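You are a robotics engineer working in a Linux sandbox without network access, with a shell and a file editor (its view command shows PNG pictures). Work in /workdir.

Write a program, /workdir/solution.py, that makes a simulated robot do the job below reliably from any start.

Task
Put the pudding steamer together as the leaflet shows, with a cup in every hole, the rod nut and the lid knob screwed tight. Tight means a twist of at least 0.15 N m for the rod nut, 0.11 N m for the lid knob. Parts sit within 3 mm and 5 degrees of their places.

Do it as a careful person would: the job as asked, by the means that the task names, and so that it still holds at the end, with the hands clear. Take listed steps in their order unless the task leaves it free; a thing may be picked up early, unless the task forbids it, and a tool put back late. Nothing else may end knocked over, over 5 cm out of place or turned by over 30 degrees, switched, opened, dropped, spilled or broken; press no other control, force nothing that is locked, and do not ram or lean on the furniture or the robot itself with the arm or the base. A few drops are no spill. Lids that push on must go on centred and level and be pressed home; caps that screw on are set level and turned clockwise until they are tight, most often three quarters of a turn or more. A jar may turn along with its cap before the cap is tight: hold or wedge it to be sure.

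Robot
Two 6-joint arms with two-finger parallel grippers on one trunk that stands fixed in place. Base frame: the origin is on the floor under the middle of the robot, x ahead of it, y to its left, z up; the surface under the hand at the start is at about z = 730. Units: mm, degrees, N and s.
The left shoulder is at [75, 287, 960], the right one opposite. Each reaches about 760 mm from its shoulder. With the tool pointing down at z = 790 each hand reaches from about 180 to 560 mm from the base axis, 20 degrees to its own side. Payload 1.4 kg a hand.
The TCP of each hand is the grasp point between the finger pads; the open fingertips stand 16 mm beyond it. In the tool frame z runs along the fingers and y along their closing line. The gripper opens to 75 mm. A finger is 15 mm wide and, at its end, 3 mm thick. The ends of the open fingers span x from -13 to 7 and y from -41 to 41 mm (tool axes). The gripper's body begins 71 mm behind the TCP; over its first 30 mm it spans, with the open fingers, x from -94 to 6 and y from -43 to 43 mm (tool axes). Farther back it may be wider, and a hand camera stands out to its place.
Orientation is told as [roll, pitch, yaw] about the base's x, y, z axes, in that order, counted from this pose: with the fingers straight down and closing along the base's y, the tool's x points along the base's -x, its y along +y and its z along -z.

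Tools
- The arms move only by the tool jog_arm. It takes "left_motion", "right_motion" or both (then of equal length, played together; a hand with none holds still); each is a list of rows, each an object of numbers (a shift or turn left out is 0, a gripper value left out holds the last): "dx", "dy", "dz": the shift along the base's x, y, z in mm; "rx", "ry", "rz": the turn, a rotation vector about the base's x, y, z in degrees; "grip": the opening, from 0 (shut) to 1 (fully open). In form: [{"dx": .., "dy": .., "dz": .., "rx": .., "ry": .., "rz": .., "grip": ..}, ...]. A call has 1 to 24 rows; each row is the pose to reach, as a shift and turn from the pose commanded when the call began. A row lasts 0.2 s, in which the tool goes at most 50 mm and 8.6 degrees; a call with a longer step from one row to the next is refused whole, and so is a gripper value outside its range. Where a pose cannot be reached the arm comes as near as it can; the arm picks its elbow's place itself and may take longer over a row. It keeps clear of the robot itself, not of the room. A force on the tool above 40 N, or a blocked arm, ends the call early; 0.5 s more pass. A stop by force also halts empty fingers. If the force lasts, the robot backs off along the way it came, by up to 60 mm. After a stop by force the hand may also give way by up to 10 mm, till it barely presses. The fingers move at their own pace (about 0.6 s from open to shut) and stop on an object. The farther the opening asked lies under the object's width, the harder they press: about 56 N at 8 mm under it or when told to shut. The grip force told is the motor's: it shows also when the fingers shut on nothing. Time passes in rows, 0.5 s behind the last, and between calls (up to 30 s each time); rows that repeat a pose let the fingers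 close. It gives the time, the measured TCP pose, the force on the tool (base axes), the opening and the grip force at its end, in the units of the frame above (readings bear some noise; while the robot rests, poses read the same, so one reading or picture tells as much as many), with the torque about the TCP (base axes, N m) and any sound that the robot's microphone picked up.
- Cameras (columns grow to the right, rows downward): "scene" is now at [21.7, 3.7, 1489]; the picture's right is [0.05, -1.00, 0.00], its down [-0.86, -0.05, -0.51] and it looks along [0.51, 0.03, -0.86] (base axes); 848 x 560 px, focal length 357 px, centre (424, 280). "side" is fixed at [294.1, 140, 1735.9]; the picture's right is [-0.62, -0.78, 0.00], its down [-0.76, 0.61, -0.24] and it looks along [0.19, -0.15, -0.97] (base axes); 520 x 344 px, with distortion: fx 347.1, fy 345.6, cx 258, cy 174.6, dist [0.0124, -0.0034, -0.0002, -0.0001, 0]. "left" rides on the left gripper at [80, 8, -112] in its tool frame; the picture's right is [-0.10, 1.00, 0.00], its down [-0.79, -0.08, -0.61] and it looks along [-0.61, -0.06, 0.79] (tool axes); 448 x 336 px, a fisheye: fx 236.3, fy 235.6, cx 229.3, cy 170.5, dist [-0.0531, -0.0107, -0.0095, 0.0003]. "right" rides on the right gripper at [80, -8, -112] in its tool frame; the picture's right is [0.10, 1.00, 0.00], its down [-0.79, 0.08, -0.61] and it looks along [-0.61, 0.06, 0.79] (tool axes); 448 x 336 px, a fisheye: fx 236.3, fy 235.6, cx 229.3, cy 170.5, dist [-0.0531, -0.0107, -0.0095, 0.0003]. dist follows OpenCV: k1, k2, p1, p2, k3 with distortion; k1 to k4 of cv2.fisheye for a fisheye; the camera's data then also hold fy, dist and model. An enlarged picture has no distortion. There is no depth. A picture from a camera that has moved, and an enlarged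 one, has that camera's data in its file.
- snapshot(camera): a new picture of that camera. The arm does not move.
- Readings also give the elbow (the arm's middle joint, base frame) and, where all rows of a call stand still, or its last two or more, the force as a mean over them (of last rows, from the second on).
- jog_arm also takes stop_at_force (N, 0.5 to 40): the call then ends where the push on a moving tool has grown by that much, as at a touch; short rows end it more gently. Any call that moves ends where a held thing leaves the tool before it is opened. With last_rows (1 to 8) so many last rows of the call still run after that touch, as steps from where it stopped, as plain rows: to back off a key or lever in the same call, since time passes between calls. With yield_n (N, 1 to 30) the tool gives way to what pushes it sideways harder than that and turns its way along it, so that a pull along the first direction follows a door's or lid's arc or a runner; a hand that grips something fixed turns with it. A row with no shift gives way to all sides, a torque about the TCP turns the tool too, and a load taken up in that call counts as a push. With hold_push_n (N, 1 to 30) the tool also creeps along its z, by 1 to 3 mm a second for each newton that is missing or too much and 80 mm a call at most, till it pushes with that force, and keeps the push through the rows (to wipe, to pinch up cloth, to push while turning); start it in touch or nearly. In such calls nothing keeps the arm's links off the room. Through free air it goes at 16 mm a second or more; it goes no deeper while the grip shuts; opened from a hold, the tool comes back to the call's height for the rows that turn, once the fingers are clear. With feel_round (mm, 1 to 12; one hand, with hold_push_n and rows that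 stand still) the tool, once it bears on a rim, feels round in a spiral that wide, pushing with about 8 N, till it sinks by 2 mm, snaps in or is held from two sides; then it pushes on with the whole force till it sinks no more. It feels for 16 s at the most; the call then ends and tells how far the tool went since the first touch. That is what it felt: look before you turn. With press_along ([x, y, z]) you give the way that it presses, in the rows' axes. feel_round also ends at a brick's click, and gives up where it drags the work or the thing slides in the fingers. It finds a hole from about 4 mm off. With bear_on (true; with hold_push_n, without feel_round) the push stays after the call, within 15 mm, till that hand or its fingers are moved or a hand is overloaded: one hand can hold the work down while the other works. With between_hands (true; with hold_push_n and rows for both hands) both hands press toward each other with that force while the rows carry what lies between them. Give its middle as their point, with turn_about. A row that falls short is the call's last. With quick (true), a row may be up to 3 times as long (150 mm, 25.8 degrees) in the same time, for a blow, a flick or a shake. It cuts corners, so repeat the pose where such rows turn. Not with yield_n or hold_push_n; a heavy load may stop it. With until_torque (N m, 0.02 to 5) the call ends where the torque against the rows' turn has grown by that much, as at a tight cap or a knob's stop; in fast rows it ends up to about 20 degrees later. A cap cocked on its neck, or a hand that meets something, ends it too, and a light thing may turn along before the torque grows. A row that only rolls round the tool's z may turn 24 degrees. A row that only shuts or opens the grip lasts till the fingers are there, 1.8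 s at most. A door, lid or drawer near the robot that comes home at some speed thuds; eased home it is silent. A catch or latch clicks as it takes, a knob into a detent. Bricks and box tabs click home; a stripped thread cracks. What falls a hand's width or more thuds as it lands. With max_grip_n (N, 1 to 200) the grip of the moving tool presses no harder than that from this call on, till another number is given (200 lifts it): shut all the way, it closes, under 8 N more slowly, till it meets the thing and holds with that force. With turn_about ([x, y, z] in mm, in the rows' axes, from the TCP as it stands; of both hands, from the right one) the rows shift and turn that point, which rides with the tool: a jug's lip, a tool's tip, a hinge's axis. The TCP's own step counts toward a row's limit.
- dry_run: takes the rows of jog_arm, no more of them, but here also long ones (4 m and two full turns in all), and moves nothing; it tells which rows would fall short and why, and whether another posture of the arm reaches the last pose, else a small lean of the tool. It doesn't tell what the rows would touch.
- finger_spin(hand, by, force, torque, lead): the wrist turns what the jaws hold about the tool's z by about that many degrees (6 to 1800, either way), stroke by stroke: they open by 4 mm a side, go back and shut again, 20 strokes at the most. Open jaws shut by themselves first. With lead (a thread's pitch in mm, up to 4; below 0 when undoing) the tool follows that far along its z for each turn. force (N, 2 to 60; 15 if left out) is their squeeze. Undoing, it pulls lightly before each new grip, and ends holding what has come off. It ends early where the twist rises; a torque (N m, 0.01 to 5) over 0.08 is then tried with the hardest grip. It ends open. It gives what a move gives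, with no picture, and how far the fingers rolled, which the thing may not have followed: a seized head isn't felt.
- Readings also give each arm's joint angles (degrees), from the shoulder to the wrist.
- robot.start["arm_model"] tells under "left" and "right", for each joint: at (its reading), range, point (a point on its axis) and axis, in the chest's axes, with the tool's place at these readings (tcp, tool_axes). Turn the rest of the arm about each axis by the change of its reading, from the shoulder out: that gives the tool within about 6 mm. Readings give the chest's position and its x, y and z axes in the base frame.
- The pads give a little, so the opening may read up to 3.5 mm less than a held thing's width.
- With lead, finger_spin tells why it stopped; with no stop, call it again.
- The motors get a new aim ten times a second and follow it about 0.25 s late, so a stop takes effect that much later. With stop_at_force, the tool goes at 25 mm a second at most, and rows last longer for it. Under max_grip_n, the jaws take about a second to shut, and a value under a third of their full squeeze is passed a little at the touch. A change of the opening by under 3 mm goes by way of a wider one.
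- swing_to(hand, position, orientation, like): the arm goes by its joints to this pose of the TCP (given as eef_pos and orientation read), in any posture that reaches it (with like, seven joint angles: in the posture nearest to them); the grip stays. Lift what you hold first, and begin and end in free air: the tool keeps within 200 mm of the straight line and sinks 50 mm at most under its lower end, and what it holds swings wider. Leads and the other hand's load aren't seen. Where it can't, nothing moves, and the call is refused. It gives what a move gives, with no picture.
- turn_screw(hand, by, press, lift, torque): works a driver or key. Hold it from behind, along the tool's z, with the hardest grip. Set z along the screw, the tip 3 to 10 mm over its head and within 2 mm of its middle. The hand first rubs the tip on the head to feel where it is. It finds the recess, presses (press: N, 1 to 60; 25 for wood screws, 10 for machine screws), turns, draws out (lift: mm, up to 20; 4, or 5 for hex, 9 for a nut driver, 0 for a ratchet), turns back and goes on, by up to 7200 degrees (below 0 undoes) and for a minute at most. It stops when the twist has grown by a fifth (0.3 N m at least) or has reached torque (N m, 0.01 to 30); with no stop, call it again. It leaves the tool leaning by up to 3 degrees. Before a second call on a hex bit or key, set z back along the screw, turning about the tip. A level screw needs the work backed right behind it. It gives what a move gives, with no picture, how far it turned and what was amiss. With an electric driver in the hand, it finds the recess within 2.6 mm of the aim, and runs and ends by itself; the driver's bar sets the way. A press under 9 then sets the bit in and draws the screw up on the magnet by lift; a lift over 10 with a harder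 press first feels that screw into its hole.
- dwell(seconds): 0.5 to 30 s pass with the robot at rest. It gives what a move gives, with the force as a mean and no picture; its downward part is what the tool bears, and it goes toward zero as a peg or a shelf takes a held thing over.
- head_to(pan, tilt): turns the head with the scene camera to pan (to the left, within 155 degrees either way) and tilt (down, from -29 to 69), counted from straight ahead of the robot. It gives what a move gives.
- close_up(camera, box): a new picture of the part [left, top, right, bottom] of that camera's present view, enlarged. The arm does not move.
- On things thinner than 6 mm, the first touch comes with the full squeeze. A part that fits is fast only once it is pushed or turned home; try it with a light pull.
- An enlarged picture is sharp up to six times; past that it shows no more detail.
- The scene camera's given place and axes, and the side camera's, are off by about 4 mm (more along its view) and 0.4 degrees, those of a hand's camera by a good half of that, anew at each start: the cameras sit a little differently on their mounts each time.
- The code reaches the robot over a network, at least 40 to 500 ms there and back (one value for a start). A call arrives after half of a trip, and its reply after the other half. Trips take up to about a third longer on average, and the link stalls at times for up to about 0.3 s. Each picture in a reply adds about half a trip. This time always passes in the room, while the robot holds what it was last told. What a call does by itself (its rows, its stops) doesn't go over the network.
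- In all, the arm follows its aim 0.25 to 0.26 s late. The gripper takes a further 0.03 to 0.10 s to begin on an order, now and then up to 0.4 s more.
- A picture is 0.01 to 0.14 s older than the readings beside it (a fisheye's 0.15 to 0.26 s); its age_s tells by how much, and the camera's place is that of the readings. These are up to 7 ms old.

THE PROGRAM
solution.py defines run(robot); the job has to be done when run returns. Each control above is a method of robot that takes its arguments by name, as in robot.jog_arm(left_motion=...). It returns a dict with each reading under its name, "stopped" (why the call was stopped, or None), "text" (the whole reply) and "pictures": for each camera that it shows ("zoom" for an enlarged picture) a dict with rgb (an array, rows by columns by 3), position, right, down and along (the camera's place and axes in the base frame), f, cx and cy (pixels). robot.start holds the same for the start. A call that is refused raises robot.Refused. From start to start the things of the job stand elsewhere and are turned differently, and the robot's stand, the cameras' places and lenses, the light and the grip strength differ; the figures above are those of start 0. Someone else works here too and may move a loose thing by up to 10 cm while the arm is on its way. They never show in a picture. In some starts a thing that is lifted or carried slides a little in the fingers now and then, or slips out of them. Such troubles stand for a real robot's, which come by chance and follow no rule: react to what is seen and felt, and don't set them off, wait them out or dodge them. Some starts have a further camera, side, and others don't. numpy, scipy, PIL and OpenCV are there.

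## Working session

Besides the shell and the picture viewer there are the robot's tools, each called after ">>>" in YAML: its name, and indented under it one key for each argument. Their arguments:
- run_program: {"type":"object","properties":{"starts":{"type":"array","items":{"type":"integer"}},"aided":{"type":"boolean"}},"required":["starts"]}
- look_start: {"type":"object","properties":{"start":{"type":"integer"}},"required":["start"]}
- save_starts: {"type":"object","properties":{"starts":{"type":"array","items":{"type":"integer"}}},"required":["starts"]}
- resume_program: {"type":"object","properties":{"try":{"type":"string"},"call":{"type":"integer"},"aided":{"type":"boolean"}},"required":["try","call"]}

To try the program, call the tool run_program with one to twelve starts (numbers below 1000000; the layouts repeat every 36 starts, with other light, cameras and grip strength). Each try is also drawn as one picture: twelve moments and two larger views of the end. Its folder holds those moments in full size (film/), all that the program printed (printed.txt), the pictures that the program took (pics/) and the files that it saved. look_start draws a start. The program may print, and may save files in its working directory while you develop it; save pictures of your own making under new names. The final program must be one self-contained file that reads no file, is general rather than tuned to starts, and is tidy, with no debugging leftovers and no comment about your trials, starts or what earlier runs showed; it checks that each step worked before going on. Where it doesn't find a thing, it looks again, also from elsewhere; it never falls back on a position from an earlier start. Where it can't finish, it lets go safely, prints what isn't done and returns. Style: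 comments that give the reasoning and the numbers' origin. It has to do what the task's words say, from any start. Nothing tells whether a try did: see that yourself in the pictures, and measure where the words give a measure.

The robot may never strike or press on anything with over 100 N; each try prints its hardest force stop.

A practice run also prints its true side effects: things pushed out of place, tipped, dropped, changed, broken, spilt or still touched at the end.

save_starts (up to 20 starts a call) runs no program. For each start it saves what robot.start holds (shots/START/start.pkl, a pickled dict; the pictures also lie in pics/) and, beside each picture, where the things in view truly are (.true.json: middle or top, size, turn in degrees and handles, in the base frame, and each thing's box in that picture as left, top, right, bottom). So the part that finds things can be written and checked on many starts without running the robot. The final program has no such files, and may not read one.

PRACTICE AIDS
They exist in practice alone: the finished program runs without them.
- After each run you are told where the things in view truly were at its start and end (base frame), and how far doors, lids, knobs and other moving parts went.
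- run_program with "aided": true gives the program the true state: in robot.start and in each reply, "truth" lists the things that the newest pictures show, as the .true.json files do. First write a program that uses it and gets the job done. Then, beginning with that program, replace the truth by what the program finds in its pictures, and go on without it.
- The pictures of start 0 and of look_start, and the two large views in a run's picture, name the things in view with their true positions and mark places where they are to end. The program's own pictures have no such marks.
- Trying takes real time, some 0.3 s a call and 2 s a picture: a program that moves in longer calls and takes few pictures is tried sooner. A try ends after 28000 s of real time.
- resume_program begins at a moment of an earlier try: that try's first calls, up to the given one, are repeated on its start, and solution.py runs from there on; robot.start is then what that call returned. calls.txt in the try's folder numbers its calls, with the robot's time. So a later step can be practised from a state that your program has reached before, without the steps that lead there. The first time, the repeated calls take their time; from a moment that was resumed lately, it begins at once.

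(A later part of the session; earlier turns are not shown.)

```bash
cd /workdir; cat src/s6_scene.py
```

```text
# ======================================================================================
# What is known of the table: where each part lies, and which seats have been filled.
# ======================================================================================

# The leaflet's steps in order: a part, the part that carries it, and where its underside rests on that one.
# A cup hangs in its hole by its shoulder, which is 19.8 mm above its bottom.
LEAFLET = ([("footed tier", "pan", (0, 0, 2.4))] + [("cup", "footed tier", (*hole, 25.7 - 19.8)) for hole in HOLES]
           + [("tube", "footed tier", (0, 0, 25.7)), ("flat tier", "footed tier", (0, 0, 65.7))]
           + [("cup", "flat tier", (*hole, 2.2 - 19.8)) for hole in HOLES]
           + [("nut", "footed tier", (0, 0, 81.7)), ("lid", "pan", (0, 0, 34)), ("knob", "lid", (0, 0, 87.6))])

# Where a part is pinched (the height on its axis, its width there) and with how many N. The fingertips stay
# 1 to 2 mm above the plate under the flat tier's hub, the dome under the lid's stud, and the plate round a
# cup in its hole. Gates are the narrow places on its way down: their height over the seat, and the play there.
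Handling = namedtuple("Handling", "height width squeeze gates")
HANDLING = {"footed tier": Handling(76, 8, 200, [(45, 4), (8, 1.5)]), "cup": Handling(31, 50, 15, [(20, 2)]),
            "tube": Handling(27, 16, 20, [(67.7, 0.8)]), "flat tier": Handling(12, 16, 200, [(27.7, 0.8)]),
            "nut": Handling(12, 24.5, 25, [(11.7, 0.6)]), "lid": Handling(96.5, 6, 200, [(68, 3), (11.3, 1)]),
            "knob": Handling(18, 32, 25, [(10.4, 0.6)])}

# A threaded part's pitch, the push that keeps it on the thread, and the twist asked for. Whatever carries it turns
# along in the pan once it is tight, so the hand pins that down: each N of firm push holds about 0.01 N m.
Thread = namedtuple("Thread", "pitch push firm_push twist")
THREADS = {"nut": Thread(1.25, 4, 23, 0.15), "knob": Thread(1.0, 3, 17, 0.11)}


def yaw_of(part):
    return heading(part.pose[:3, 0])


class Seat:
    """The place of one part in the steamer."""

    def __init__(self, scene, name, base, point):
        self.scene, self.name, self.base, self.point = scene, name, base, point
        self.part, self.done = None, False  # a threaded part is in its seat before that step is done

    def place(self):
        return carry(self.scene.one(self.base).pose, self.point)

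    def target(self):
        """Where to aim. The flat tier turns at a touch, so a cup aimed a little beside its hole brings it back
        into line with the tier below: 1.5 degrees ahead of that, as the nut will drag it by so much."""
        base, angle = self.scene.one(self.base), 0
        if self.base == "flat tier":
            angle = np.clip(wrap(yaw_of(self.scene.one("footed tier")) + 1.5 - yaw_of(base), 120), -3, 3)
        return carry(base.pose @ pose(rz(angle)), self.point)

    def yaws(self):
        """The turns that the part may have, if any matter: the leaflet shows the tiers' holes over each other."""
        return yaw_of(self.scene.one(self.base)) + np.array([0, 120, 240]) if self.name == "flat tier" else None

    def fill(self, part):
        """Note a part as fitted if it sits level here; a threaded one need only be on its thread."""
        handling, threaded = HANDLING[self.name], self.name in THREADS
        off = part.place(handling.height) - self.place() - handling.height * UP
        if length(off[:2]) > 4.5 or off[2] > (handling.gates[0][0] - 1 if threaded else 3) or lean_of(part.pose) > 4:
            return False
        # The pan leaves the footed tier and the lid some play; everything else is centred by what carries it.
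        part.pose = pose(rz(yaw_of(part)), self.place() + off * [self.base == "pan", self.base == "pan", threaded])
        part.doubt, self.part, self.done = KNOWN, part, not threaded
        return True

    def vacate(self):
        self.part, self.done = None, False


class Scene:
    def __init__(self, link):
        self.link, self.camera, self.board = link, None, None
        self.parts = []  # all that are at rest; a part in the fingers is not among them
        self.seats = [Seat(self, *step) for step in LEAFLET]
        self.ruled_out = []  # names and places of parts that the head seemed to see, and a hand did not
        self.last_held = None  # the name of the part that was picked up last

    def one(self, name):
        for part in self.parts:
            if part.name == name:
                return part
        raise Trouble(f"the {name} has not been found")

    def load_of(self, base):
        """A part with all that has been fitted to it."""
        return [base] + [rider for seat in self.seats if seat.part and seat.base == base.name for rider in self.load_of(seat.part)]

    def stack(self):
        return [rider for part in self.parts if part.name == "pan" for rider in self.load_of(part)]

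    def loose(self):
        stack = self.stack()
        return [part for part in self.parts if part not in stack]

    def play(self, scale=1.0):
        """How the pan and the parts in it may have slid and turned at a touch. What is hidden is taken to have stayed:
        of the tiers, only the upper one shows its turn, and the nut ties the lower one to it."""
        fitted = {part.name for part in self.stack()}
        doubts = {"pan": (1, 1), "lid": (1, 0)} if "lid" in fitted else {"pan": (1, 1), "footed tier": (1.5, 2)}
        if "flat tier" in fitted and "nut" not in fitted:
            doubts.update({"footed tier": (1.5, 0), "flat tier": (0, 2)})
        return [Freedom(self.load_of(self.one(name)), scale * np.array([shift, shift, 0, 0, 0, angle]))
                for name, (shift, angle) in doubts.items() if name in fitted]

    def in_pan(self, part):
        pan = self.one("pan")
        return bool(level_distance(part.middle(), pan.place()) < pan.shape.radius)

    # ---- room ----

    def ground(self, points, margin=1.0):
        """The height of what lies under these points: the board, the table, or nothing in front of it."""
        local = carry(inverse(self.board.pose), points)
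        on_board = (abs(local[..., :2]) < BOARD_HALF + margin).all(-1)
        return np.where(on_board, TABLE + BOARD_THICKNESS, np.where(local[..., 0] < -BOARD_HALF[0] - 85, 0, TABLE))

    def distance(self, points, spare=()):
        """How near points come to anything. The surfaces' heights are known best, and count 2 mm farther."""
        least = (points[:, 2] - self.ground(points)).min() + 2
        # The robot itself: the shelf that carries its arms ends at x = 160, and each arm turns on a post.
        least = min(least, points[:, 0].min() - 160, np.hypot(points[:, 0] - 60, abs(points[:, 1]) - 300).min() - 90)
        # Other people's things stand beside the board; reaching low over there is a last resort.
        beside = abs(carry(inverse(self.board.pose), points)[:, 1]) > BOARD_HALF[1] + 18
        if (beside & (points[:, 2] < TABLE + 65)).any():
            least = min(least, 3)
        return min([least] + [part.distance(points) for part in [self.board] + self.parts if part not in spare])

    def highest(self, start, end, reach):
        """The top of the highest thing within reach of the way from start to end."""
        way = np.linspace(start[:2], end[:2], 20)
        return max([TABLE + 60] + [part.skin()[:, 2].max() for part in self.parts
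                                   if np.linalg.norm(way - part.middle()[:2], axis=1).min() < reach + part.shape.radius])

    # ---- looking with the head ----

    def head_picture(self):
        """An enlarged picture of the board and its surroundings. The first one also tells how the camera really leans."""
        wide = Picture(self.link.snapshot("scene"))
        camera = self.camera or Body(wide.pose)
        board = find_board(wide, camera)
        region = [level_grid(shifted(board.pose, height * UP), -260, 200, 380, 20.0).reshape(-1, 3) for height in (-12, 80)]
        picture = mosaic(self.link, wide, camera, np.concatenate(region))
        freedoms = [Freedom([board], [3, 3, 0, 0, 0, 0.5])] + ([] if self.camera else [Freedom([camera], [0, 0, 5, 0.4, 0.4, 0])])
        fit = Fit([picture], camera, [board], freedoms).search().refine()
        board.pose, camera.pose = fit.pose_of(board), fit.pose_of(camera)
        self.board, self.camera = board, camera
        return picture

    def find_turn(self, pictures, camera, doubt):
        """Find how the tiers have turned in the pan: they turn along with the nut once it is tight."""
        tier = self.one("footed tier")
        load, trials = self.load_of(tier), []
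        poses, pivot = [part.pose for part in load], tier.place()
        for angle in range(-110, 10, 5):
            parts = [Body(turned(frame, rz(angle), pivot), part.name) for part, frame in zip(load, poses)]
            fit = Fit(pictures, camera, parts, [Freedom(parts, [doubt, doubt, 0, 0, 0, 2])], [self.one("pan")]).search().refine((3, 2))
            trials.append((sum(fit.support(part) * fit.count(part) for part in parts), angle + 2 * fit.state[-1]))
        for part, frame in zip(load, poses):
            part.pose = turned(frame, rz(max(trials)[1]), pivot)

    def follow_stack(self, picture):
        """Bring the pan and what is in it up to date. Returns the seats in which the part is no longer seen."""
        stack, pan = self.stack(), self.one("pan")
        if Fit([picture], self.camera, stack, self.play(2.5)).search().refine().support(pan) < 0.5:
            for found in Survey(self, picture, self.camera, []).search(["pan"]):
                start, angle = pan.place(), wrap(yaw_of(found) - yaw_of(pan), 180)
                for part in stack:
                    part.pose = shifted(turned(part.pose, rz(angle), start), found.place() - start)
        if any(part.name == "nut" for part in stack) and not any(part.name == "lid" for part in stack):
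            self.find_turn([picture], self.camera, 2.5)
        fit = Fit([picture], self.camera, stack, self.play(2.5), minor=[Freedom([part], part.doubt) for part in stack]).search().refine()
        for part in stack:
            part.pose = fit.pose_of(part, minor=False)
        return [seat for seat in self.seats if seat.part and len(self.load_of(seat.part)) == 1
                and fit.count(seat.part) > 60 and fit.support(seat.part) < 0.3]

    def search_stack(self, picture, name):
        """Look for a part that has come to rest on the steamer: in an empty seat, askew in one, or anywhere on top."""
        stack, pan = self.stack(), self.one("pan")

        def tried(frame, doubt):
            part = Body(frame, name)
            fit = Fit([picture], self.camera, [part], [Freedom([part], doubt, part.middle())], stack).search().refine()
            part.pose, part.doubt = fit.pose_of(part), np.array([1.5, 1.5, 1.5, 2, 2, 2])
            return fit.support(part) * min(1, fit.count(part) / 60), part

        found = [(0, None, None)]
        for seat in self.seats:
            if seat.name == name and not seat.part and any(part.name == seat.base for part in stack):
                for yaw, rise in itertools.product(range(0, PERIODS.get(name, 1), 15), np.arange(0, HANDLING[name].gates[0][0] + 5, 7)):
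                    frame = pose(rz(yaw), seat.place() + rise * UP)
                    merit, part = tried(frame, [1, 1, 3, 0, 0, 5 * (name in PERIODS)])
                    found += [(merit + 0.08, part, seat), (*tried(frame, [4, 4, 3, 8, 8, 5 * (name in PERIODS)]), None)]
        if max(entry[0] for entry in found) < 0.7 and name in LEANS:
            guesses = []
            for point, lean in itertools.product(level_grid(pan.pose, -60, 61, 60.5, 20.0).reshape(-1, 3), (0, *LEANS[name][:2])):
                for way in range(0, 360 if lean % 180 else 1, 30):
                    part = Body(resting(SHAPES[name], rz(way) @ ry(lean), point), name)
                    while min(other.distance(part.skin()) for other in stack) < -1:
                        part.pose = shifted(part.pose, 4 * UP)
                    fit = Fit([picture], self.camera, [part], [Freedom([part], [5, 5, 0, 0, 0, 0])], stack)
                    fit.draw()
                    guesses.append((fit.score(RANDOM.uniform(-2, 2, (80, 2)), 3, 0.3).max() * min(1, fit.count(part) / 60), part.pose))
            for _, frame in sorted(guesses, key=lambda entry: -entry[0])[:25]:
                merit, part = tried(frame, [6, 6, 3, 12, 12, 12])
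                found.append((merit - 0.05, part, None))
        merit, part, seat = max(found, key=lambda entry: entry[0])
        if merit > 0.6 and not any(level_distance(part.middle(), place) < 10 for _, place in self.ruled_out):
            self.parts.append(part)
            if seat:
                seat.fill(part)

    def missing(self):
        return [name for name, count in STOCK.items() for _ in range(count - sum(part.name == name for part in self.parts))]

    def survey(self):
        """Find all parts anew; the arms must be out of the head's view."""
        picture = self.head_picture()
        doubted = self.follow_stack(picture) if self.stack() else []
        survey = Survey(self, picture, self.camera, self.stack())
        for part in self.loose():
            survey.confirm(part)
        self.parts = list(survey.known)
        for part in survey.search(self.missing() + [seat.name for seat in doubted]):
            if part.name not in self.missing():  # one too many: it has been knocked out of its seat
                seat = next(seat for seat in doubted if seat.part and seat.name == part.name)
                self.parts.remove(seat.part)
                seat.vacate()
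            self.parts.append(part)
        if self.last_held in self.missing() and self.stack():
            self.search_stack(picture, self.last_held)
```

```bash
cd /workdir; cat src/s7_planner.py
```

```text
# ======================================================================================
# Planning: which arm pinches a part, from which side, and by way of which spot if it
# lies on its side or cannot go straight to its seat.
# ======================================================================================

PINCH = np.array([1.0, 0.0, 9.0])  # the middle of the pads' ends, in the tool's axes; they reach 8 mm deeper

HOVER = 25.0  # from this height over the first gate, the camera sees past the held part
FIRST_TURN = 90.0  # a threaded part is turned this far before it is first let go

# A way to take a part: its pose in the tool's axes and, on a detour, where it is let go and how it then rests.
Move = namedtuple("Move", "cost arm hold goal rest", defaults=(None, None))


def cheapest(options, *checks):
    """Options, given with a cost, in the order of their full cost. Each check adds to it, and runs only when it matters."""
    heap = [(cost, index, 0, option) for index, (cost, option) in enumerate(options)]
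    heapq.heapify(heap)
    while heap and heap[0][0] < np.inf:
        cost, index, passed, option = heapq.heappop(heap)
        if passed == len(checks):
            yield cost, option
        else:
            heapq.heappush(heap, (cost + checks[passed](option), index, passed + 1, option))


def standing(part):
    return lean_of(part.pose) < 45


def way_off(part):
    """The way along which the fingers come and go: the part's own axis, unless it lies on its side."""
    axis = part.pose[:3, 2]
    return axis * np.sign(axis[2]) if abs(axis[2]) > 0.7 else UP


def pinching(point, axes):
    return pose(axes, point - axes @ PINCH)


def resting(shape, axes, spot):
    """The pose in which a shape with these axes just touches the surface, its middle over the spot."""
    return pose(axes, spot - axes[:, 2] * [1, 1, 0] * shape.height / 2 - (shape.skin @ axes[2]).min() * UP)


def wide_opening(name):
    return min(HANDLING[name].width + 16, 66)


def narrow_opening(name):
    return HANDLING[name].width + 8


class Planner:
    def __init__(self, scene, arms):
        self.scene, self.arms = scene, arms

    def strain(self, arm, tool, opening, rise, way=UP, spare=()):
        """The cost of a pose and of the way down to it: none with 5 mm of room, endless without room or out of reach."""
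        if not arm.reaches(tool, shifted(tool, rise * way), margin=3):
            return np.inf
        points = carry(tool, Gripper(opening).points())
        room = self.scene.distance(np.concatenate([points + height * way for height in (0, 12, 30)]), spare)
        return 2 * max(0, 5 - room) if room > 0 else np.inf

    @staticmethod
    def awkwardness(arm, point, yaw, pitch):
        """An arm is surest near its shoulder, with its hand pointing away from it and a little forward."""
        return abs(pitch - 12) / 8 + abs(wrap(yaw - heading(point - arm.shoulder))) / 30 + level_distance(point, arm.shoulder) / 200

    def grips(self, part, *checks):
        """The ways to pinch a part, the easiest first, as (cost, (arm, hold))."""
        lean, way, height = lean_of(part.pose), way_off(part), HANDLING[part.name].height
        lying = 45 <= lean <= 135
        if lean >= 45:  # on its side or on its head, a part is pinched farther from its top
            height = min(height, part.shape.height - (4.5 if lying else 10))
        options = []
        for arm, pitch, lift in itertools.product(self.arms, range(-35, 56, 5), (0, 3)):
            if lying:
                yaws = heading(part.pose[:3, 2]) + np.array([0, 180])
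            else:
                yaws = heading(part.place() - arm.shoulder) + np.arange(-105, 106, 15)
            for yaw in yaws:
                tool = pinching(part.place(height) + lift * way, swing(UP, way) @ tool_axes(yaw, pitch))
                options.append((self.awkwardness(arm, part.place(), yaw, pitch) + lift, (arm, inverse(tool) @ part.pose)))

        def strain(option):
            return self.strain(option[0], part.pose @ inverse(option[1]), wide_opening(part.name), 45, way, [part])

        return cheapest(options, strain, *checks)

    def delivery(self, arm, hold, seat, spare=()):
        """The cost of bringing a part that is held like this to its seat, and the turn it should have there."""
        place, sweep = seat.place(), FIRST_TURN * (seat.name in THREADS)
        ahead = heading(place - arm.shoulder) - heading(inverse(hold)[:3, 1]) + 90 + sweep / 2  # the tool then points outward
        yaws = ahead + np.arange(-90, 91, 15) if seat.yaws() is None else seat.yaws()

        def strain(yaw):
            first, last = (pose(rz(angle), place) @ inverse(hold) for angle in (yaw, yaw - sweep))
            rise = HANDLING[seat.name].gates[0][0] + HOVER + 12
            return self.strain(arm, first, narrow_opening(seat.name), rise, spare=spare) if arm.reaches(last, margin=3) else np.inf

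        return next(cheapest([(abs(wrap(yaw - ahead)) / 30, yaw) for yaw in yaws], strain), (np.inf, None))

    def direct(self, part, seat):
        """The best move straight to the seat, or None."""
        known = {}

        def delivery(option):
            arm, hold = option
            key = (arm, *np.round(hold[:3, 2:] if seat.yaws() is None else hold, 2).ravel())  # a round part's turn is all one
            if key not in known:
                known[key] = self.delivery(arm, hold, seat, [part])[0] + level_distance(seat.place(), arm.shoulder) / 200
            return known[key]

        return next((Move(cost, *option) for cost, option in self.grips(part, delivery)), None) if standing(part) else None

    def spots(self, arm, name, spare):
        """Free places on the board for a part, well apart, each with a cost: they should be roomy and handy for the arm."""
        radius, others = SHAPES[name].radius, [self.scene.board] + [part for part in self.scene.parts if part not in spare]
        margin = min(radius + 25, 70)
        options, found = [], []
        for point in level_grid(self.scene.board.pose, margin - BOARD_HALF[0], BOARD_HALF[0] - margin, BOARD_HALF[1] - margin, 20.0).reshape(-1, 3):
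            rim = point + [radius * toward(angle) + height * UP for angle in range(0, 360, 30) for height in (5, 24)]
            room = min(part.distance(np.r_[rim, [point + 5 * UP]]) for part in others)
            if room > 12:
                options.append((abs(level_distance(point, arm.shoulder) - 400) / 50 + max(0, 45 - room) / 10, point))
        for cost, point in cheapest(options):
            if all(level_distance(point, other) > 50 for _, other in found):
                found.append((cost, point))
        return found[:12]

    def set_downs(self, arm, name, hold, spots, lying, spare=()):
        """Ways to put a held part down, upright or on its side, the easiest first.
        Let go at up to half its tipping angle, a small part rocks upright."""
        shape = SHAPES[name]
        upright = np.degrees(np.arctan2(-hold[0, 2], -hold[2, 2]))  # the tool's pitch when the part stands upright
        tipping = np.degrees(np.arctan2(shape.outline[1, 0], 0.55 * shape.height))
        leans = [] if lying else [(0, 0)]
        if name in LEANS:
            leans += [(LEANS[name][0], 0), (95, 3)] if lying else [(tipping / 4, 1), (tipping / 2, 2)]
        options = []
        for (lean, extra), (cost, spot), aside in itertools.product(leans, spots, range(-90, 91, 30)):
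            yaw, pitch = heading(spot - arm.shoulder) + aside, upright - np.sign(upright) * lean
            if -40 < pitch < 56:
                final = upright - np.sign(upright) * LEANS[name][0] if lying else upright
                goal, rest = (resting(shape, tool_axes(yaw, angle) @ hold[:3, :3], spot) for angle in (pitch, final))
                options.append((cost + extra + self.awkwardness(arm, spot, yaw, pitch), (goal, rest)))

        def strain(option):
            return self.strain(arm, option[0] @ inverse(hold), wide_opening(name), 45, spare=spare)

        return (Move(cost, arm, hold, *option) for cost, option in cheapest(options, strain))

    def detour(self, part, seat, steps=1):
        """The first of so many moves that end with the part upright on a spot from which it can go to its seat, or None."""
        spots = {arm: self.spots(arm, part.name, [part]) for arm in self.arms}

        def moves(cost, arm, hold):
            return (move._replace(cost=cost + move.cost) for move in self.set_downs(arm, part.name, hold, spots[arm], steps > 1, [part]))

        start, tried = part.pose, set()
        try:
            for move in heapq.merge(*(moves(cost, *option) for cost, option in self.grips(part)), key=lambda move: move.cost):
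                key = tuple(np.round(move.rest[:3, 2:], 1).ravel())
                if key not in tried:
                    tried.add(key)
                    part.pose = move.rest
                    onward = self.detour(part, seat, steps - 1) if steps > 1 else self.direct(part, seat)
                    part.pose = start
                    if onward:
                        return move._replace(cost=move.cost + onward.cost)
                    if len(tried) > 8:
                        break
        finally:
            part.pose = start
        return None

    def choose(self, seat):
        """The part to take next for a seat, and how. One that has got into the pan is in the way, and goes first."""
        parts = [part for part in self.scene.loose() if part.name == seat.name]
        if not parts:
            raise Trouble(f"a {seat.name} has not been found")
        parts = [part for part in parts if self.scene.in_pan(part)] or parts
        moves = [(move, part) for part in parts for move in [self.direct(part, seat)] if move]
        if moves:
            return min(moves, key=lambda entry: entry[0].cost)
        for steps, part in itertools.product((1, 2), sorted(parts, key=lambda part: lean_of(part.pose))):
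            move = self.detour(part, seat, steps)
            if move:
                return move, part
        raise Trouble(f"no arm can bring the {seat.name} to its seat")

    def strokes(self, part):
        """The arm, the pitch and the half of the sweep for turning a threaded part."""
        point = part.place(HANDLING[part.name].height)

        def strain(option):
            arm, pitch, half = option
            tools = [pinching(point, tool_axes(heading(point - arm.shoulder) + aside, pitch)) for aside in np.linspace(-half, half, 5)]
            return max(self.strain(arm, tool, wide_opening(part.name), 30, spare=[part]) for tool in tools)

        options = [((70 - half) / 8 + abs(pitch - 12) / 8 + level_distance(point, arm.shoulder) / 200, (arm, pitch, half))
                   for arm, pitch, half in itertools.product(self.arms, range(0, 51, 5), range(70, 20, -10))]
        for _, option in cheapest(options, strain):
            return option
        raise Trouble(f"no arm can turn the {part.name}")

    def pull(self):
        """How far to slide the pan, clear of the other parts, so that it is handy for both arms. Beyond
        540 mm from its shoulder a hand has to lean so far forward that it hardly gets over the pan's rim."""
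        pan, board = self.scene.one("pan"), self.scene.board
        body = np.r_[pan.skin(), carry(pan.pose, pan.shape.edges[:, PLACE])]

        def cost(shift):
            near, far = sorted(level_distance(pan.place() + shift, arm.shoulder) for arm in self.arms)
            return max(0, near - 510) + 0.3 * max(0, far - 560) + 0.1 * length(shift) + 15 * (length(shift) > 0)

        def blocked(shift):
            points = np.concatenate([body + share * shift for share in np.linspace(0, 1, 1 + int(length(shift) / 8))[1:]] or [body])
            on_board = (abs(carry(inverse(board.pose), pan.place() + shift)[:2]) < BOARD_HALF - 60).all()
            clear = all(part.distance(points) > min(12, part.distance(body) - 1) for part in [board] + self.scene.loose())
            return 0 if length(shift) == 0 or (on_board and clear) else np.inf

        shifts = [np.array([x, y, 0.0]) for x in range(-240, 1, 10) for y in range(-150, 151, 10)]
        return next(cheapest([(cost(shift), shift) for shift in shifts], blocked))[1]
```

```bash
cd /workdir; cat src/s8_hands.py
```

```text
# ======================================================================================
# Picking parts up and putting them down, with a look before each touch and one after it.
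# ======================================================================================

# Where a part is tried next when it does not go in: mm along the camera's line of sight, which is
# the least sure, and across it. The chamfers take up about 1.3 mm.
TRIES = [(0, 0), (1.7, 0), (-1.7, 0), (0, 1.7), (0, -1.7), (3.4, 0), (-3.4, 0), (1.7, 1.7), (-1.7, -1.7), (1.7, -1.7), (-1.7, 1.7)]

TWIST_MARGIN = 0.06  # the wrist's friction adds up to 0.04 N m to the reading, and the rest is for its noise
OFF_CENTRE = 1.2  # of the 3 mm allowed; the cameras tell it to about 1 mm


class Hands:
    def __init__(self, link, scene):
        self.link, self.scene = link, scene
        self.arms = [Arm(link, name) for name in ("left", "right")]
        self.planner = Planner(scene, self.arms)

    # ---- looking ----

    def pictures(self, arm, focus=None):
        """A picture of the hand's camera and, if points are given, an enlarged one that holds them."""
        pictures = [Picture(self.link.snapshot(arm.name))]
        if focus is not None:
            pixels = pictures[0].project(carry(inverse(arm.pose() @ arm.mount), focus))
            pixels = pixels[pictures[0].inside(pixels, -40)]
            if len(pixels):
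                half = np.clip(np.ptp(pixels, axis=0).max() / 2 + 12, 38, 130)
                middle = np.clip((pixels.min(0) + pixels.max(0)) / 2, half, [447 - half, 335 - half])
                pictures.append(Picture(self.link.close_up(arm.name, np.r_[middle - half, middle + half])))
        return pictures

    def find_fingers(self, arm):
        """Measure where the camera sits from the fingers' outline: its given place is off by 2 to 4 mm."""
        tips = carry(arm.pose(), [[5, -50, 16], [5, 50, 16], [5, 0, -25]])
        camera, fingers = Body(arm.mount), Body(np.eye(4), shape=Gripper(arm.opening()))
        fit = Fit(self.pictures(arm, tips), camera, [fingers], [Freedom([camera], [3, 3, 3, 0.25, 0.25, 0.25])])
        if fit.search().refine().support(fingers) < 0.5:
            return False
        arm.mount = fit.pose_of(camera)
        return True

    def locate(self, arm, pictures, freedoms=()):
        """Fit the camera to all known parts, and move those that have a freedom to where they are seen."""
        tool, before, slopes = arm.expect()
        camera = Body(tool @ arm.mount)
        screens = [Body(tool, shape=Gripper(arm.opening()))]
        if arm.held:
            screens.append(Body(tool @ arm.held.pose, arm.held.name))
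        parts = [self.scene.board] + self.scene.parts
        root = np.linalg.cholesky(before)
        fit = Fit(pictures, camera, parts, [Freedom([camera] + screens, root, tool[:3, 3]), *freedoms], screens,
                  [Freedom([part], part.doubt, part.middle()) for part in parts]).search().refine()
        if sum(fit.count(part) for part in parts if fit.support(part) > 0.5) < 40:
            raise Trouble(f"the {arm.name} hand's camera does not show what was expected")
        arm.learn(slopes, before, root @ fit.state[:6], root @ fit.spread[:6, :6] @ root.T)
        for part in parts:
            part.pose = fit.pose_of(part, minor=False)
        return fit

    def look_at(self, arm, part, doubt, play=1.0):
        """See where a part at rest is and, if it is on the steamer, how that has moved."""
        freedoms = self.scene.play(play) * self.scene.in_pan(part) + [Freedom([part], doubt, part.middle())]
        support = self.locate(arm, self.pictures(arm, part.skin()), freedoms).support(part)
        if support < 0.45:
            raise Trouble(f"the {part.name} is not where it was expected: {support:.0%} of its edges are seen")

    def inspect_held(self, arm, pictures):
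        """Fit the pose of the held part in the tool's axes, searching wider if it has slid in the fingers.
        The lid hangs level from its stud, and its mirroring wall would only mislead about its lean."""
        held, fingers = arm.held, Body(np.eye(4), shape=Gripper(arm.opening()))
        if abs(arm.opening() - HANDLING[held.name].width) > 4.5:
            raise Trouble(f"the {held.name} has left the fingers")
        doubt = np.array([2, 0.7, 2] + ([0.2] * 3 if held.name == "lid" else [1.5, 3, 1.5]))
        fits = []
        for scale in (1, 2.5, 4):
            fits.append(Fit(pictures, Body(arm.mount), [held], [Freedom([held], doubt * [scale, 1, scale, 1, scale, 1], PINCH)], [fingers]))
            if fits[-1].search().refine().support(held) > 0.65:
                break
        fit = max(fits, key=lambda fit: fit.support(held))
        if fit.support(held) < 0.35:
            raise Trouble(f"the {held.name} is not seen in the fingers")
        held.pose = fit.pose_of(held)

    def calibrate(self, arm):
        """Learn an arm's errors from three views of the board, from high above the parts."""
        self.make_way(arm)
        bearing, fingers_found = heading(self.scene.board.place() - arm.shoulder), False
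        for turn_out, reach, rise, aside, pitch in ((15, 340, 185, 0, 5), (5, 420, 175, -25, 25), (0, 370, 160, 35, 20)):
            yaw = bearing + turn_out * arm.side
            place = (arm.shoulder + reach * toward(yaw)) * [1, 1, 0] + (TABLE + rise) * UP
            self.travel(arm, pose(tool_axes(yaw + aside * arm.side, pitch), place), FULL_OPENING)
            fingers_found = fingers_found or self.find_fingers(arm)
            self.locate(arm, self.pictures(arm))
        arm.calibrated = True

    # ---- moving ----

    @staticmethod
    def lifted(arm, tool, height):
        """The pose raised to this height, and drawn in toward the shoulder if it is out of reach there."""
        inward = unit((arm.shoulder - tool[:3, 3]) * [1, 1, 0])
        for draw in range(0, 120, 10):
            raised = shifted(tool, max(0, height - tool[2, 3]) * UP + draw * inward)
            if arm.reaches(raised, margin=1):
                return raised
        return tool

    def travel(self, arm, goal, grip=None):
        """Go up, across and down to the goal, so that the hand and what it holds pass over everything."""
        start = arm.pose()
        hang, reach = (HANDLING[arm.held.name].height + 15, arm.held.shape.radius + 60) if arm.held else (25, 110)
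        height = max(self.scene.highest(start[:3, 3], goal[:3, 3], reach) + hang + 20, min(start[2, 3], goal[2, 3]))
        first, last = self.lifted(arm, start, height), self.lifted(arm, goal, height)
        rising = [joints for joints in map(arm.joints_for, arm.straight(start, first)) if joints is not None] or [arm.target]
        falling = arm.postures([goal] + arm.straight(goal, last))[::-1]
        across = []
        for share in np.linspace(0, 1, 9)[1:-1]:
            joints = rising[-1] + share * (falling[0] - rising[-1])
            raised = arm.joints_for(self.lifted(arm, arm.true_pose(joints), height))
            across.append(joints if raised is None else raised)
        arm.follow(rising + across + falling, 30.0 if arm.held else 45.0, grip)

    def park(self, arm):
        """To the arm's own side, clear of the board and of the head's view."""
        goal = pose(DOWN, [270, 470 * arm.side, 990])
        if length(arm.pose()[:3, 3] - goal[:3, 3]) > 30:
            self.travel(arm, goal)

    def make_way(self, arm):
        for other in self.arms:
            if other is not arm:
                self.park(other)

    # ---- taking ----

    def approach(self, arm, part, hold):
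        """Bring the open fingers round a part."""
        way, lean = way_off(part), 0 if abs(part.pose[2, 2]) > 0.9999 else 3
        doubt = np.array([2.5, 2.5, 0, lean, lean, 2 + lean])
        if self.scene.in_pan(part):
            doubt = np.array([0, 0, 1, 0, 0, 0]) if part in self.scene.stack() else np.array([2.5, 2.5, 2.5, 3, 3, 3])
        above = (part.skin() @ way).max() - carry(part.pose @ inverse(hold), PINCH) @ way + 16

        def tool(rise):
            return shifted(part.pose @ inverse(hold), rise * way)

        self.make_way(arm)
        self.travel(arm, tool(above + 12), wide_opening(part.name))
        self.scene.ruled_out.append((part.name, part.middle()))
        self.look_at(arm, part, doubt, 2)
        self.scene.ruled_out.pop()
        for _ in range(3):
            arm.land(tool(above), point=PINCH)
            arm.slide(tool(0), 8.0)
            self.look_at(arm, part, doubt / 2)
            miss = carry(inverse(tool(0)) @ arm.pose(), PINCH) - PINCH
            if (abs(miss) < [3, 4, 3]).all():  # a pad is 10 mm wide at its end, and the fingers centre the part
                return
            arm.slide(tool(above), 8.0)
        raise Trouble(f"the fingers came to rest {length(miss):.0f} mm from their place on the {part.name}")

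    @staticmethod
    def pinch(arm, name, squeeze):
        for _ in range(2):  # the gripper is sometimes late
            arm.grip(0, squeeze)
            if arm.opening() < HANDLING[name].width + 2:
                break
        if abs(arm.opening() - HANDLING[name].width) > 4.5:
            raise Trouble(f"the fingers closed to {arm.opening():.0f} mm on the {name}")

    def pick(self, part, move):
        arm, handling = move.arm, HANDLING[part.name]
        self.approach(arm, part, move.hold)
        self.pinch(arm, part.name, handling.squeeze)
        hold = inverse(arm.pose()) @ part.pose
        arm.held = Body(shifted(hold, [0, -carry(hold, handling.height * UP)[1], 0]), part.name)  # the fingers centre it
        self.scene.parts.remove(part)
        self.scene.last_held = part.name
        arm.slide(shifted(arm.pose(), 35 * UP), 8.0)
        self.inspect_held(arm, self.pictures(arm, carry(arm.pose(), arm.held.skin())))

    # ---- putting ----

    def let_go(self, arm, rest, opening):
        """Take off any push, open and rise. Returns the part, which should now have this pose."""
        part = Body(rest, arm.held.name)
        if arm.miss()[2] > 5:
            arm.slide(arm.pose(), 5.0)
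        arm.grip(opening)
        arm.held = None
        self.scene.parts.append(part)
        arm.slide(shifted(arm.pose(), 40 * UP), 8.0)
        return part

    def set_down(self, move):
        """Put the held part on a free spot of the board."""
        arm = move.arm
        goal = move.goal @ inverse(move.hold)
        goal = shifted(goal, (move.goal[2, 3] + (arm.held.shape.skin @ move.goal[2, :3]).min() - carry(goal, arm.held.skin())[:, 2].min()) * UP)
        self.travel(arm, shifted(goal, 25 * UP))
        self.locate(arm, self.pictures(arm))
        arm.land(shifted(goal, 10 * UP), 2.0, 2)
        arm.slide(shifted(goal, -2 * UP), 5.0)
        part = self.let_go(arm, move.rest, wide_opening(arm.held.name))
        self.look_at(arm, part, [4, 4, 0, 0, 0, 2 if standing(part) else 8])

    @staticmethod
    def pass_gate(arm, aim, look, top, play, threaded):
        """Lower the held part through a narrow place; aim gives the tool's pose for a shift from the seat.
        Returns the sideways shift with which it went in.

        Where the part is stopped tells how far the camera misjudges distances, and so also how far the aim is off
        along its line of sight. A threaded part sinks by only 4 to 6 mm, so it first taps the thread's end on purpose."""
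        sight = aim(np.zeros(3))[:3, :3] @ (arm.held.place() - arm.mount[:3, 3])
        ahead, slope = unit(sight * [1, 1, 0]), length(sight[:2]) / -sight[2]
        error = None
        for count, (forward, aside) in enumerate([(0, 5.5)] * threaded + TRIES):
            shift = (forward - 0.8 * slope * (error or 0)) * ahead + aside * np.cross(UP, ahead) + (top + (error or 0)) * UP
            arm.land(aim(shift + 4.5 * UP), play, 5, arm.held.place())
            arm.slide(aim(shift - (7 if aside > 5 else 10) * UP), 5.0)
            height = (carry(arm.pose(), arm.held.place()) - carry(aim(shift), arm.held.place()))[2]
            if aside < 5 and height < (-2.3 if threaded else -4):
                return shift * [1, 1, 0]
            if error is None:
                error = float(np.clip(height, -3.5, 3.5))
            arm.slide(aim(shift + 5 * UP), 5.0)
            if count:  # the touch may have moved the part in the fingers, or the steamer
                look(1, top)
        raise Trouble(f"the {arm.held.name} does not go into its place")

    @staticmethod
    def lower(arm, aim, shift, seat):
        """Lower the held part from its last gate till it barely touches its seat: a push would also shove it aside.
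        Where it sticks on the way, the hand circles a little; if that does not help, its own weight may."""
        def height():
            return carry(arm.pose(), arm.held.place())[2] - seat.place()[2]

        for _ in range(6):
            goal = max(height() - 22, -2)  # 22 mm beyond a stop, the arm presses with about 15 N
            arm.slide(aim(shift + goal * UP), 8.0)
            if height() < 4:
                return
            if height() > goal + 8:
                arm.follow(arm.postures([aim(shift + 2 * toward(angle) + (height() - 6) * UP) for angle in range(0, 720, 60)]))

    def put(self, arm, seat):
        """Bring the held part to its seat, let it go, and see that it sits."""
        held, gates = arm.held, HANDLING[seat.name].gates
        threaded = seat.name in THREADS

        def delivery():
            yaw = self.planner.delivery(arm, held.pose, seat)[1]
            if yaw is None:
                raise Trouble(f"the {seat.name} cannot be brought to its seat as it is held")
            return yaw

        def aim(shift, angle=0):
            return pose(rz(yaw + angle), seat.target() + shift) @ inverse(held.pose)

        def look(play, gate):
            below = carry(pose(place=seat.place() + (gate - 12) * UP), held.shape.skin)
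            pictures = self.pictures(arm, np.r_[carry(arm.pose(), held.skin()), below])
            self.inspect_held(arm, pictures)
            base = self.scene.one(seat.base)
            fit = self.locate(arm, pictures, self.scene.play(play))
            if fit.count(base) > 20 and fit.support(base) < 0.35:
                raise Trouble(f"the {seat.base} is not where it was seen")

        yaw, hover = delivery(), gates[0][0] + HOVER
        self.travel(arm, aim((hover + 12) * UP))
        arm.land(aim(hover * UP), 3.0, 2)
        look(2, gates[0][0])
        if seat.yaws() is not None or not arm.reaches(aim(hover * UP), aim(0 * UP), margin=1):
            yaw = delivery()
        for top, play in gates:
            arm.land(aim((top + 4.5) * UP), 2 * play, 3, held.place())
            look(1, top)
            shift = self.pass_gate(arm, aim, look, top, play, threaded)
        if threaded:
            height = gates[0][0] - 5
            arm.follow(arm.postures([aim(shift + height * UP, -angle) for angle in np.linspace(0, FIRST_TURN, 10)]),
                       press=THREADS[seat.name].push)
        else:
            height = 0
            self.lower(arm, aim, shift, seat)
        part = self.let_go(arm, pose(rz(yaw), seat.target() + height * UP), narrow_opening(seat.name))
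        self.look_at(arm, part, [1.5, 1.5, 1.5, 1, 1, 2])
        if not seat.fill(part):
            raise Trouble(f"the {part.name} sits {length(part.place() - seat.place()):.0f} mm off its seat "
                          f"and leans by {lean_of(part.pose):.0f} degrees")

    # ---- screwing ----

    def screw(self, seat):
        """Run a threaded part down in clockwise strokes, watching the gap under it close, then tighten it."""
        part, thread, height = seat.part, THREADS[seat.name], HANDLING[seat.name].height
        arm, pitch, half = self.planner.strokes(part)
        outward = heading(part.place() - arm.shoulder)

        def tool(aside, rise=0):
            return pinching(part.place(height + rise), tool_axes(outward + aside, pitch))

        def arc(start, end, rise=0):
            return arm.postures([tool(aside, rise) for aside in np.linspace(start, end, 2 + int(abs(end - start) / 10))])

        self.approach(arm, part, inverse(tool(half)) @ part.pose)
        advance, gaps, push = thread.pitch * half / 180, [], thread.firm_push
        while len(gaps) < 15 + 10 / advance:
            gaps.append(part.place()[2] - seat.place()[2])
            stalled = len(gaps) > 8 and np.mean(gaps[-8:-5]) - np.mean(gaps[-3:]) < advance
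            if stalled and gaps[-1] > 2.5:
                if gaps[0] - gaps[-1] < 1.5 and gaps[-1] > HANDLING[seat.name].gates[0][0] - 7.5:
                    seat.vacate()  # it has never caught, and can be lifted off
                raise Trouble(f"the {seat.name} does not run down its thread, and stands {gaps[-1]:.0f} mm high")
            firm = stalled or gaps[-1] < 1.0
            arm.slide(tool(half))
            self.pinch(arm, seat.name, 200 if firm else 18)
            end, twist = -half, 0
            if firm:
                end, twist = self.tighten(arm, tool, half, push, thread.twist)
                push = min(push + 2 * (twist > thread.twist), thread.firm_push + 5)
            else:
                arm.follow(arc(half, end), press=thread.push)
            part.pose = shifted(part.pose, -min(advance, max(gaps[-1], 0)) * UP)
            arm.slide(tool(end))
            arm.grip(HANDLING[seat.name].width + 13)
            arm.follow(arc(end, half, 3) + arm.postures([tool(half)]))
            if firm and seat.name == "nut":
                self.scene.find_turn(self.pictures(arm), Body(arm.pose() @ arm.mount), 2)
            self.look_at(arm, part, [0, 0, 1, 0, 0, 0], 1.5 if firm else 1)
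            if twist > thread.twist + TWIST_MARGIN and part.place()[2] - seat.place()[2] < 2:
                seat.done = True
                arm.slide(tool(half, 40), 8.0)
                return
        raise Trouble(f"the {seat.name} does not come tight")

    @staticmethod
    def tighten(arm, tool, half, push, wanted):
        """One stroke in short steps, pressing hard. Returns where it ended, and the twist as a median of its last four steps."""
        arm.slide(tool(half), press=push)
        twists = [0] * 3
        for aside in np.arange(half - 10, -half - 1, -10):
            arm.follow(arm.postures([tool(aside)]), press=push)
            twists.append(arm.reading("torque")[2])
            if np.median(twists[-4:]) > wanted + TWIST_MARGIN:
                break
        return aside, np.median(twists[-4:])

    # ---- moving the stack ----

    def take_stack(self, move):
        """Pinch the tiers by the rod, or by the nut on it, so that the hand can make this step with them."""
        handle = next((part for part in self.scene.stack() if part.name == "nut"), self.scene.one("footed tier"))

        def strain(option):
            tools = [nudged(handle.pose, share * move) @ inverse(option[1]) for share in (0.5, 1)]
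            return max(self.planner.strain(option[0], tool, narrow_opening(handle.name), 40, spare=self.scene.stack()) for tool in tools)

        for _, (arm, hold) in self.planner.grips(handle, strain):
            self.approach(arm, handle, hold)
            self.pinch(arm, handle.name, HANDLING[handle.name].squeeze)
            return arm
        raise Trouble("no arm can move the tiers")

    def leave_stack(self, arm, play):
        arm.grip(arm.opening() + 12)
        arm.slide(shifted(arm.pose(), 35 * UP), 8.0)
        self.see_stack(arm, play)

    def see_stack(self, arm, play):
        pan = self.scene.one("pan")
        if self.locate(arm, self.pictures(arm, pan.skin()), self.scene.play(play)).support(pan) < 0.45:
            raise Trouble("the pan is not where it was expected")

    def pull_pan(self, pull):
        """Slide the pan over the board by the footed tier, which bears against its wall."""
        arm = self.take_stack(np.r_[pull, 0, 0, 0])
        start = arm.pose()
        try:
            arm.slide(shifted(start, pull), 10.0, press=2)
        finally:
            for part in self.scene.stack():
                part.pose = shifted(part.pose, (arm.pose() - start)[:3, 3] * [1, 1, 0])
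        arm.slide(arm.pose())
        self.leave_stack(arm, 3)

    def tiers_off(self):
        """The step that puts the tiers in the pan's middle and, once the nut is on, turns them as the leaflet shows
        them: with a cup square to the handles. That turn is clockwise, so as not to undo the nut."""
        tier, pan = self.scene.one("footed tier"), self.scene.one("pan")
        angle = wrap(yaw_of(pan) + 30 - yaw_of(tier) + 22, 60) - 22 if any(part.name == "nut" for part in self.scene.stack()) else 0
        return np.r_[(pan.place() - tier.place())[:2], 0, 0, 0, angle]

    def centre_tiers(self, tolerance):
        """Lift the tiers by a few mm and set them down in their place. What one try misses by, the next allows for."""
        tier, allowance = self.scene.one("footed tier"), np.zeros(6)
        for _ in range(4):
            if length(self.tiers_off()[:2]) < tolerance and abs(self.tiers_off()[5]) < 3:
                return
            arm = self.take_stack(self.tiers_off())
            self.see_stack(arm, 1.5)
            step, start, pivot = self.tiers_off(), arm.pose(), tier.place()
            arm.slide(shifted(start, 6 * UP), 4.0)
            tools = [nudged(start, share * (step + allowance), pivot) for share in np.linspace(0, 1, 8)]
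            arm.follow(arm.postures([shifted(tool, 6 * UP) for tool in tools]))
            arm.land(shifted(tools[-1], 3 * UP), 0.6, 6, carry(inverse(start), pivot), 5.0)
            arm.slide(tools[-1], 4.0)
            for part in self.scene.load_of(tier):
                part.pose = nudged(part.pose, step, pivot)
            self.leave_stack(arm, 2)
            allowance[:2] += 0.7 * self.tiers_off()[:2]

    # ---- after trouble ----

    def free(self, arm):
        """Leave an arm empty and clear of the parts; what it still holds is put down on the board."""
        held = arm.held
        if held and abs(arm.opening() - HANDLING[held.name].width) < 4.5:
            spots = self.planner.spots(arm, held.name, [])
            for lying in (False, True):
                for move in self.planner.set_downs(arm, held.name, held.pose, spots, lying):
                    return self.set_down(move)
        arm.held = None
        if arm.pose()[2, 3] < TABLE + 190:
            arm.slide(arm.pose())
            arm.grip(min(arm.opening() + 10, 66) if arm.reading("gripper_force") > 3 else arm.opening())
```

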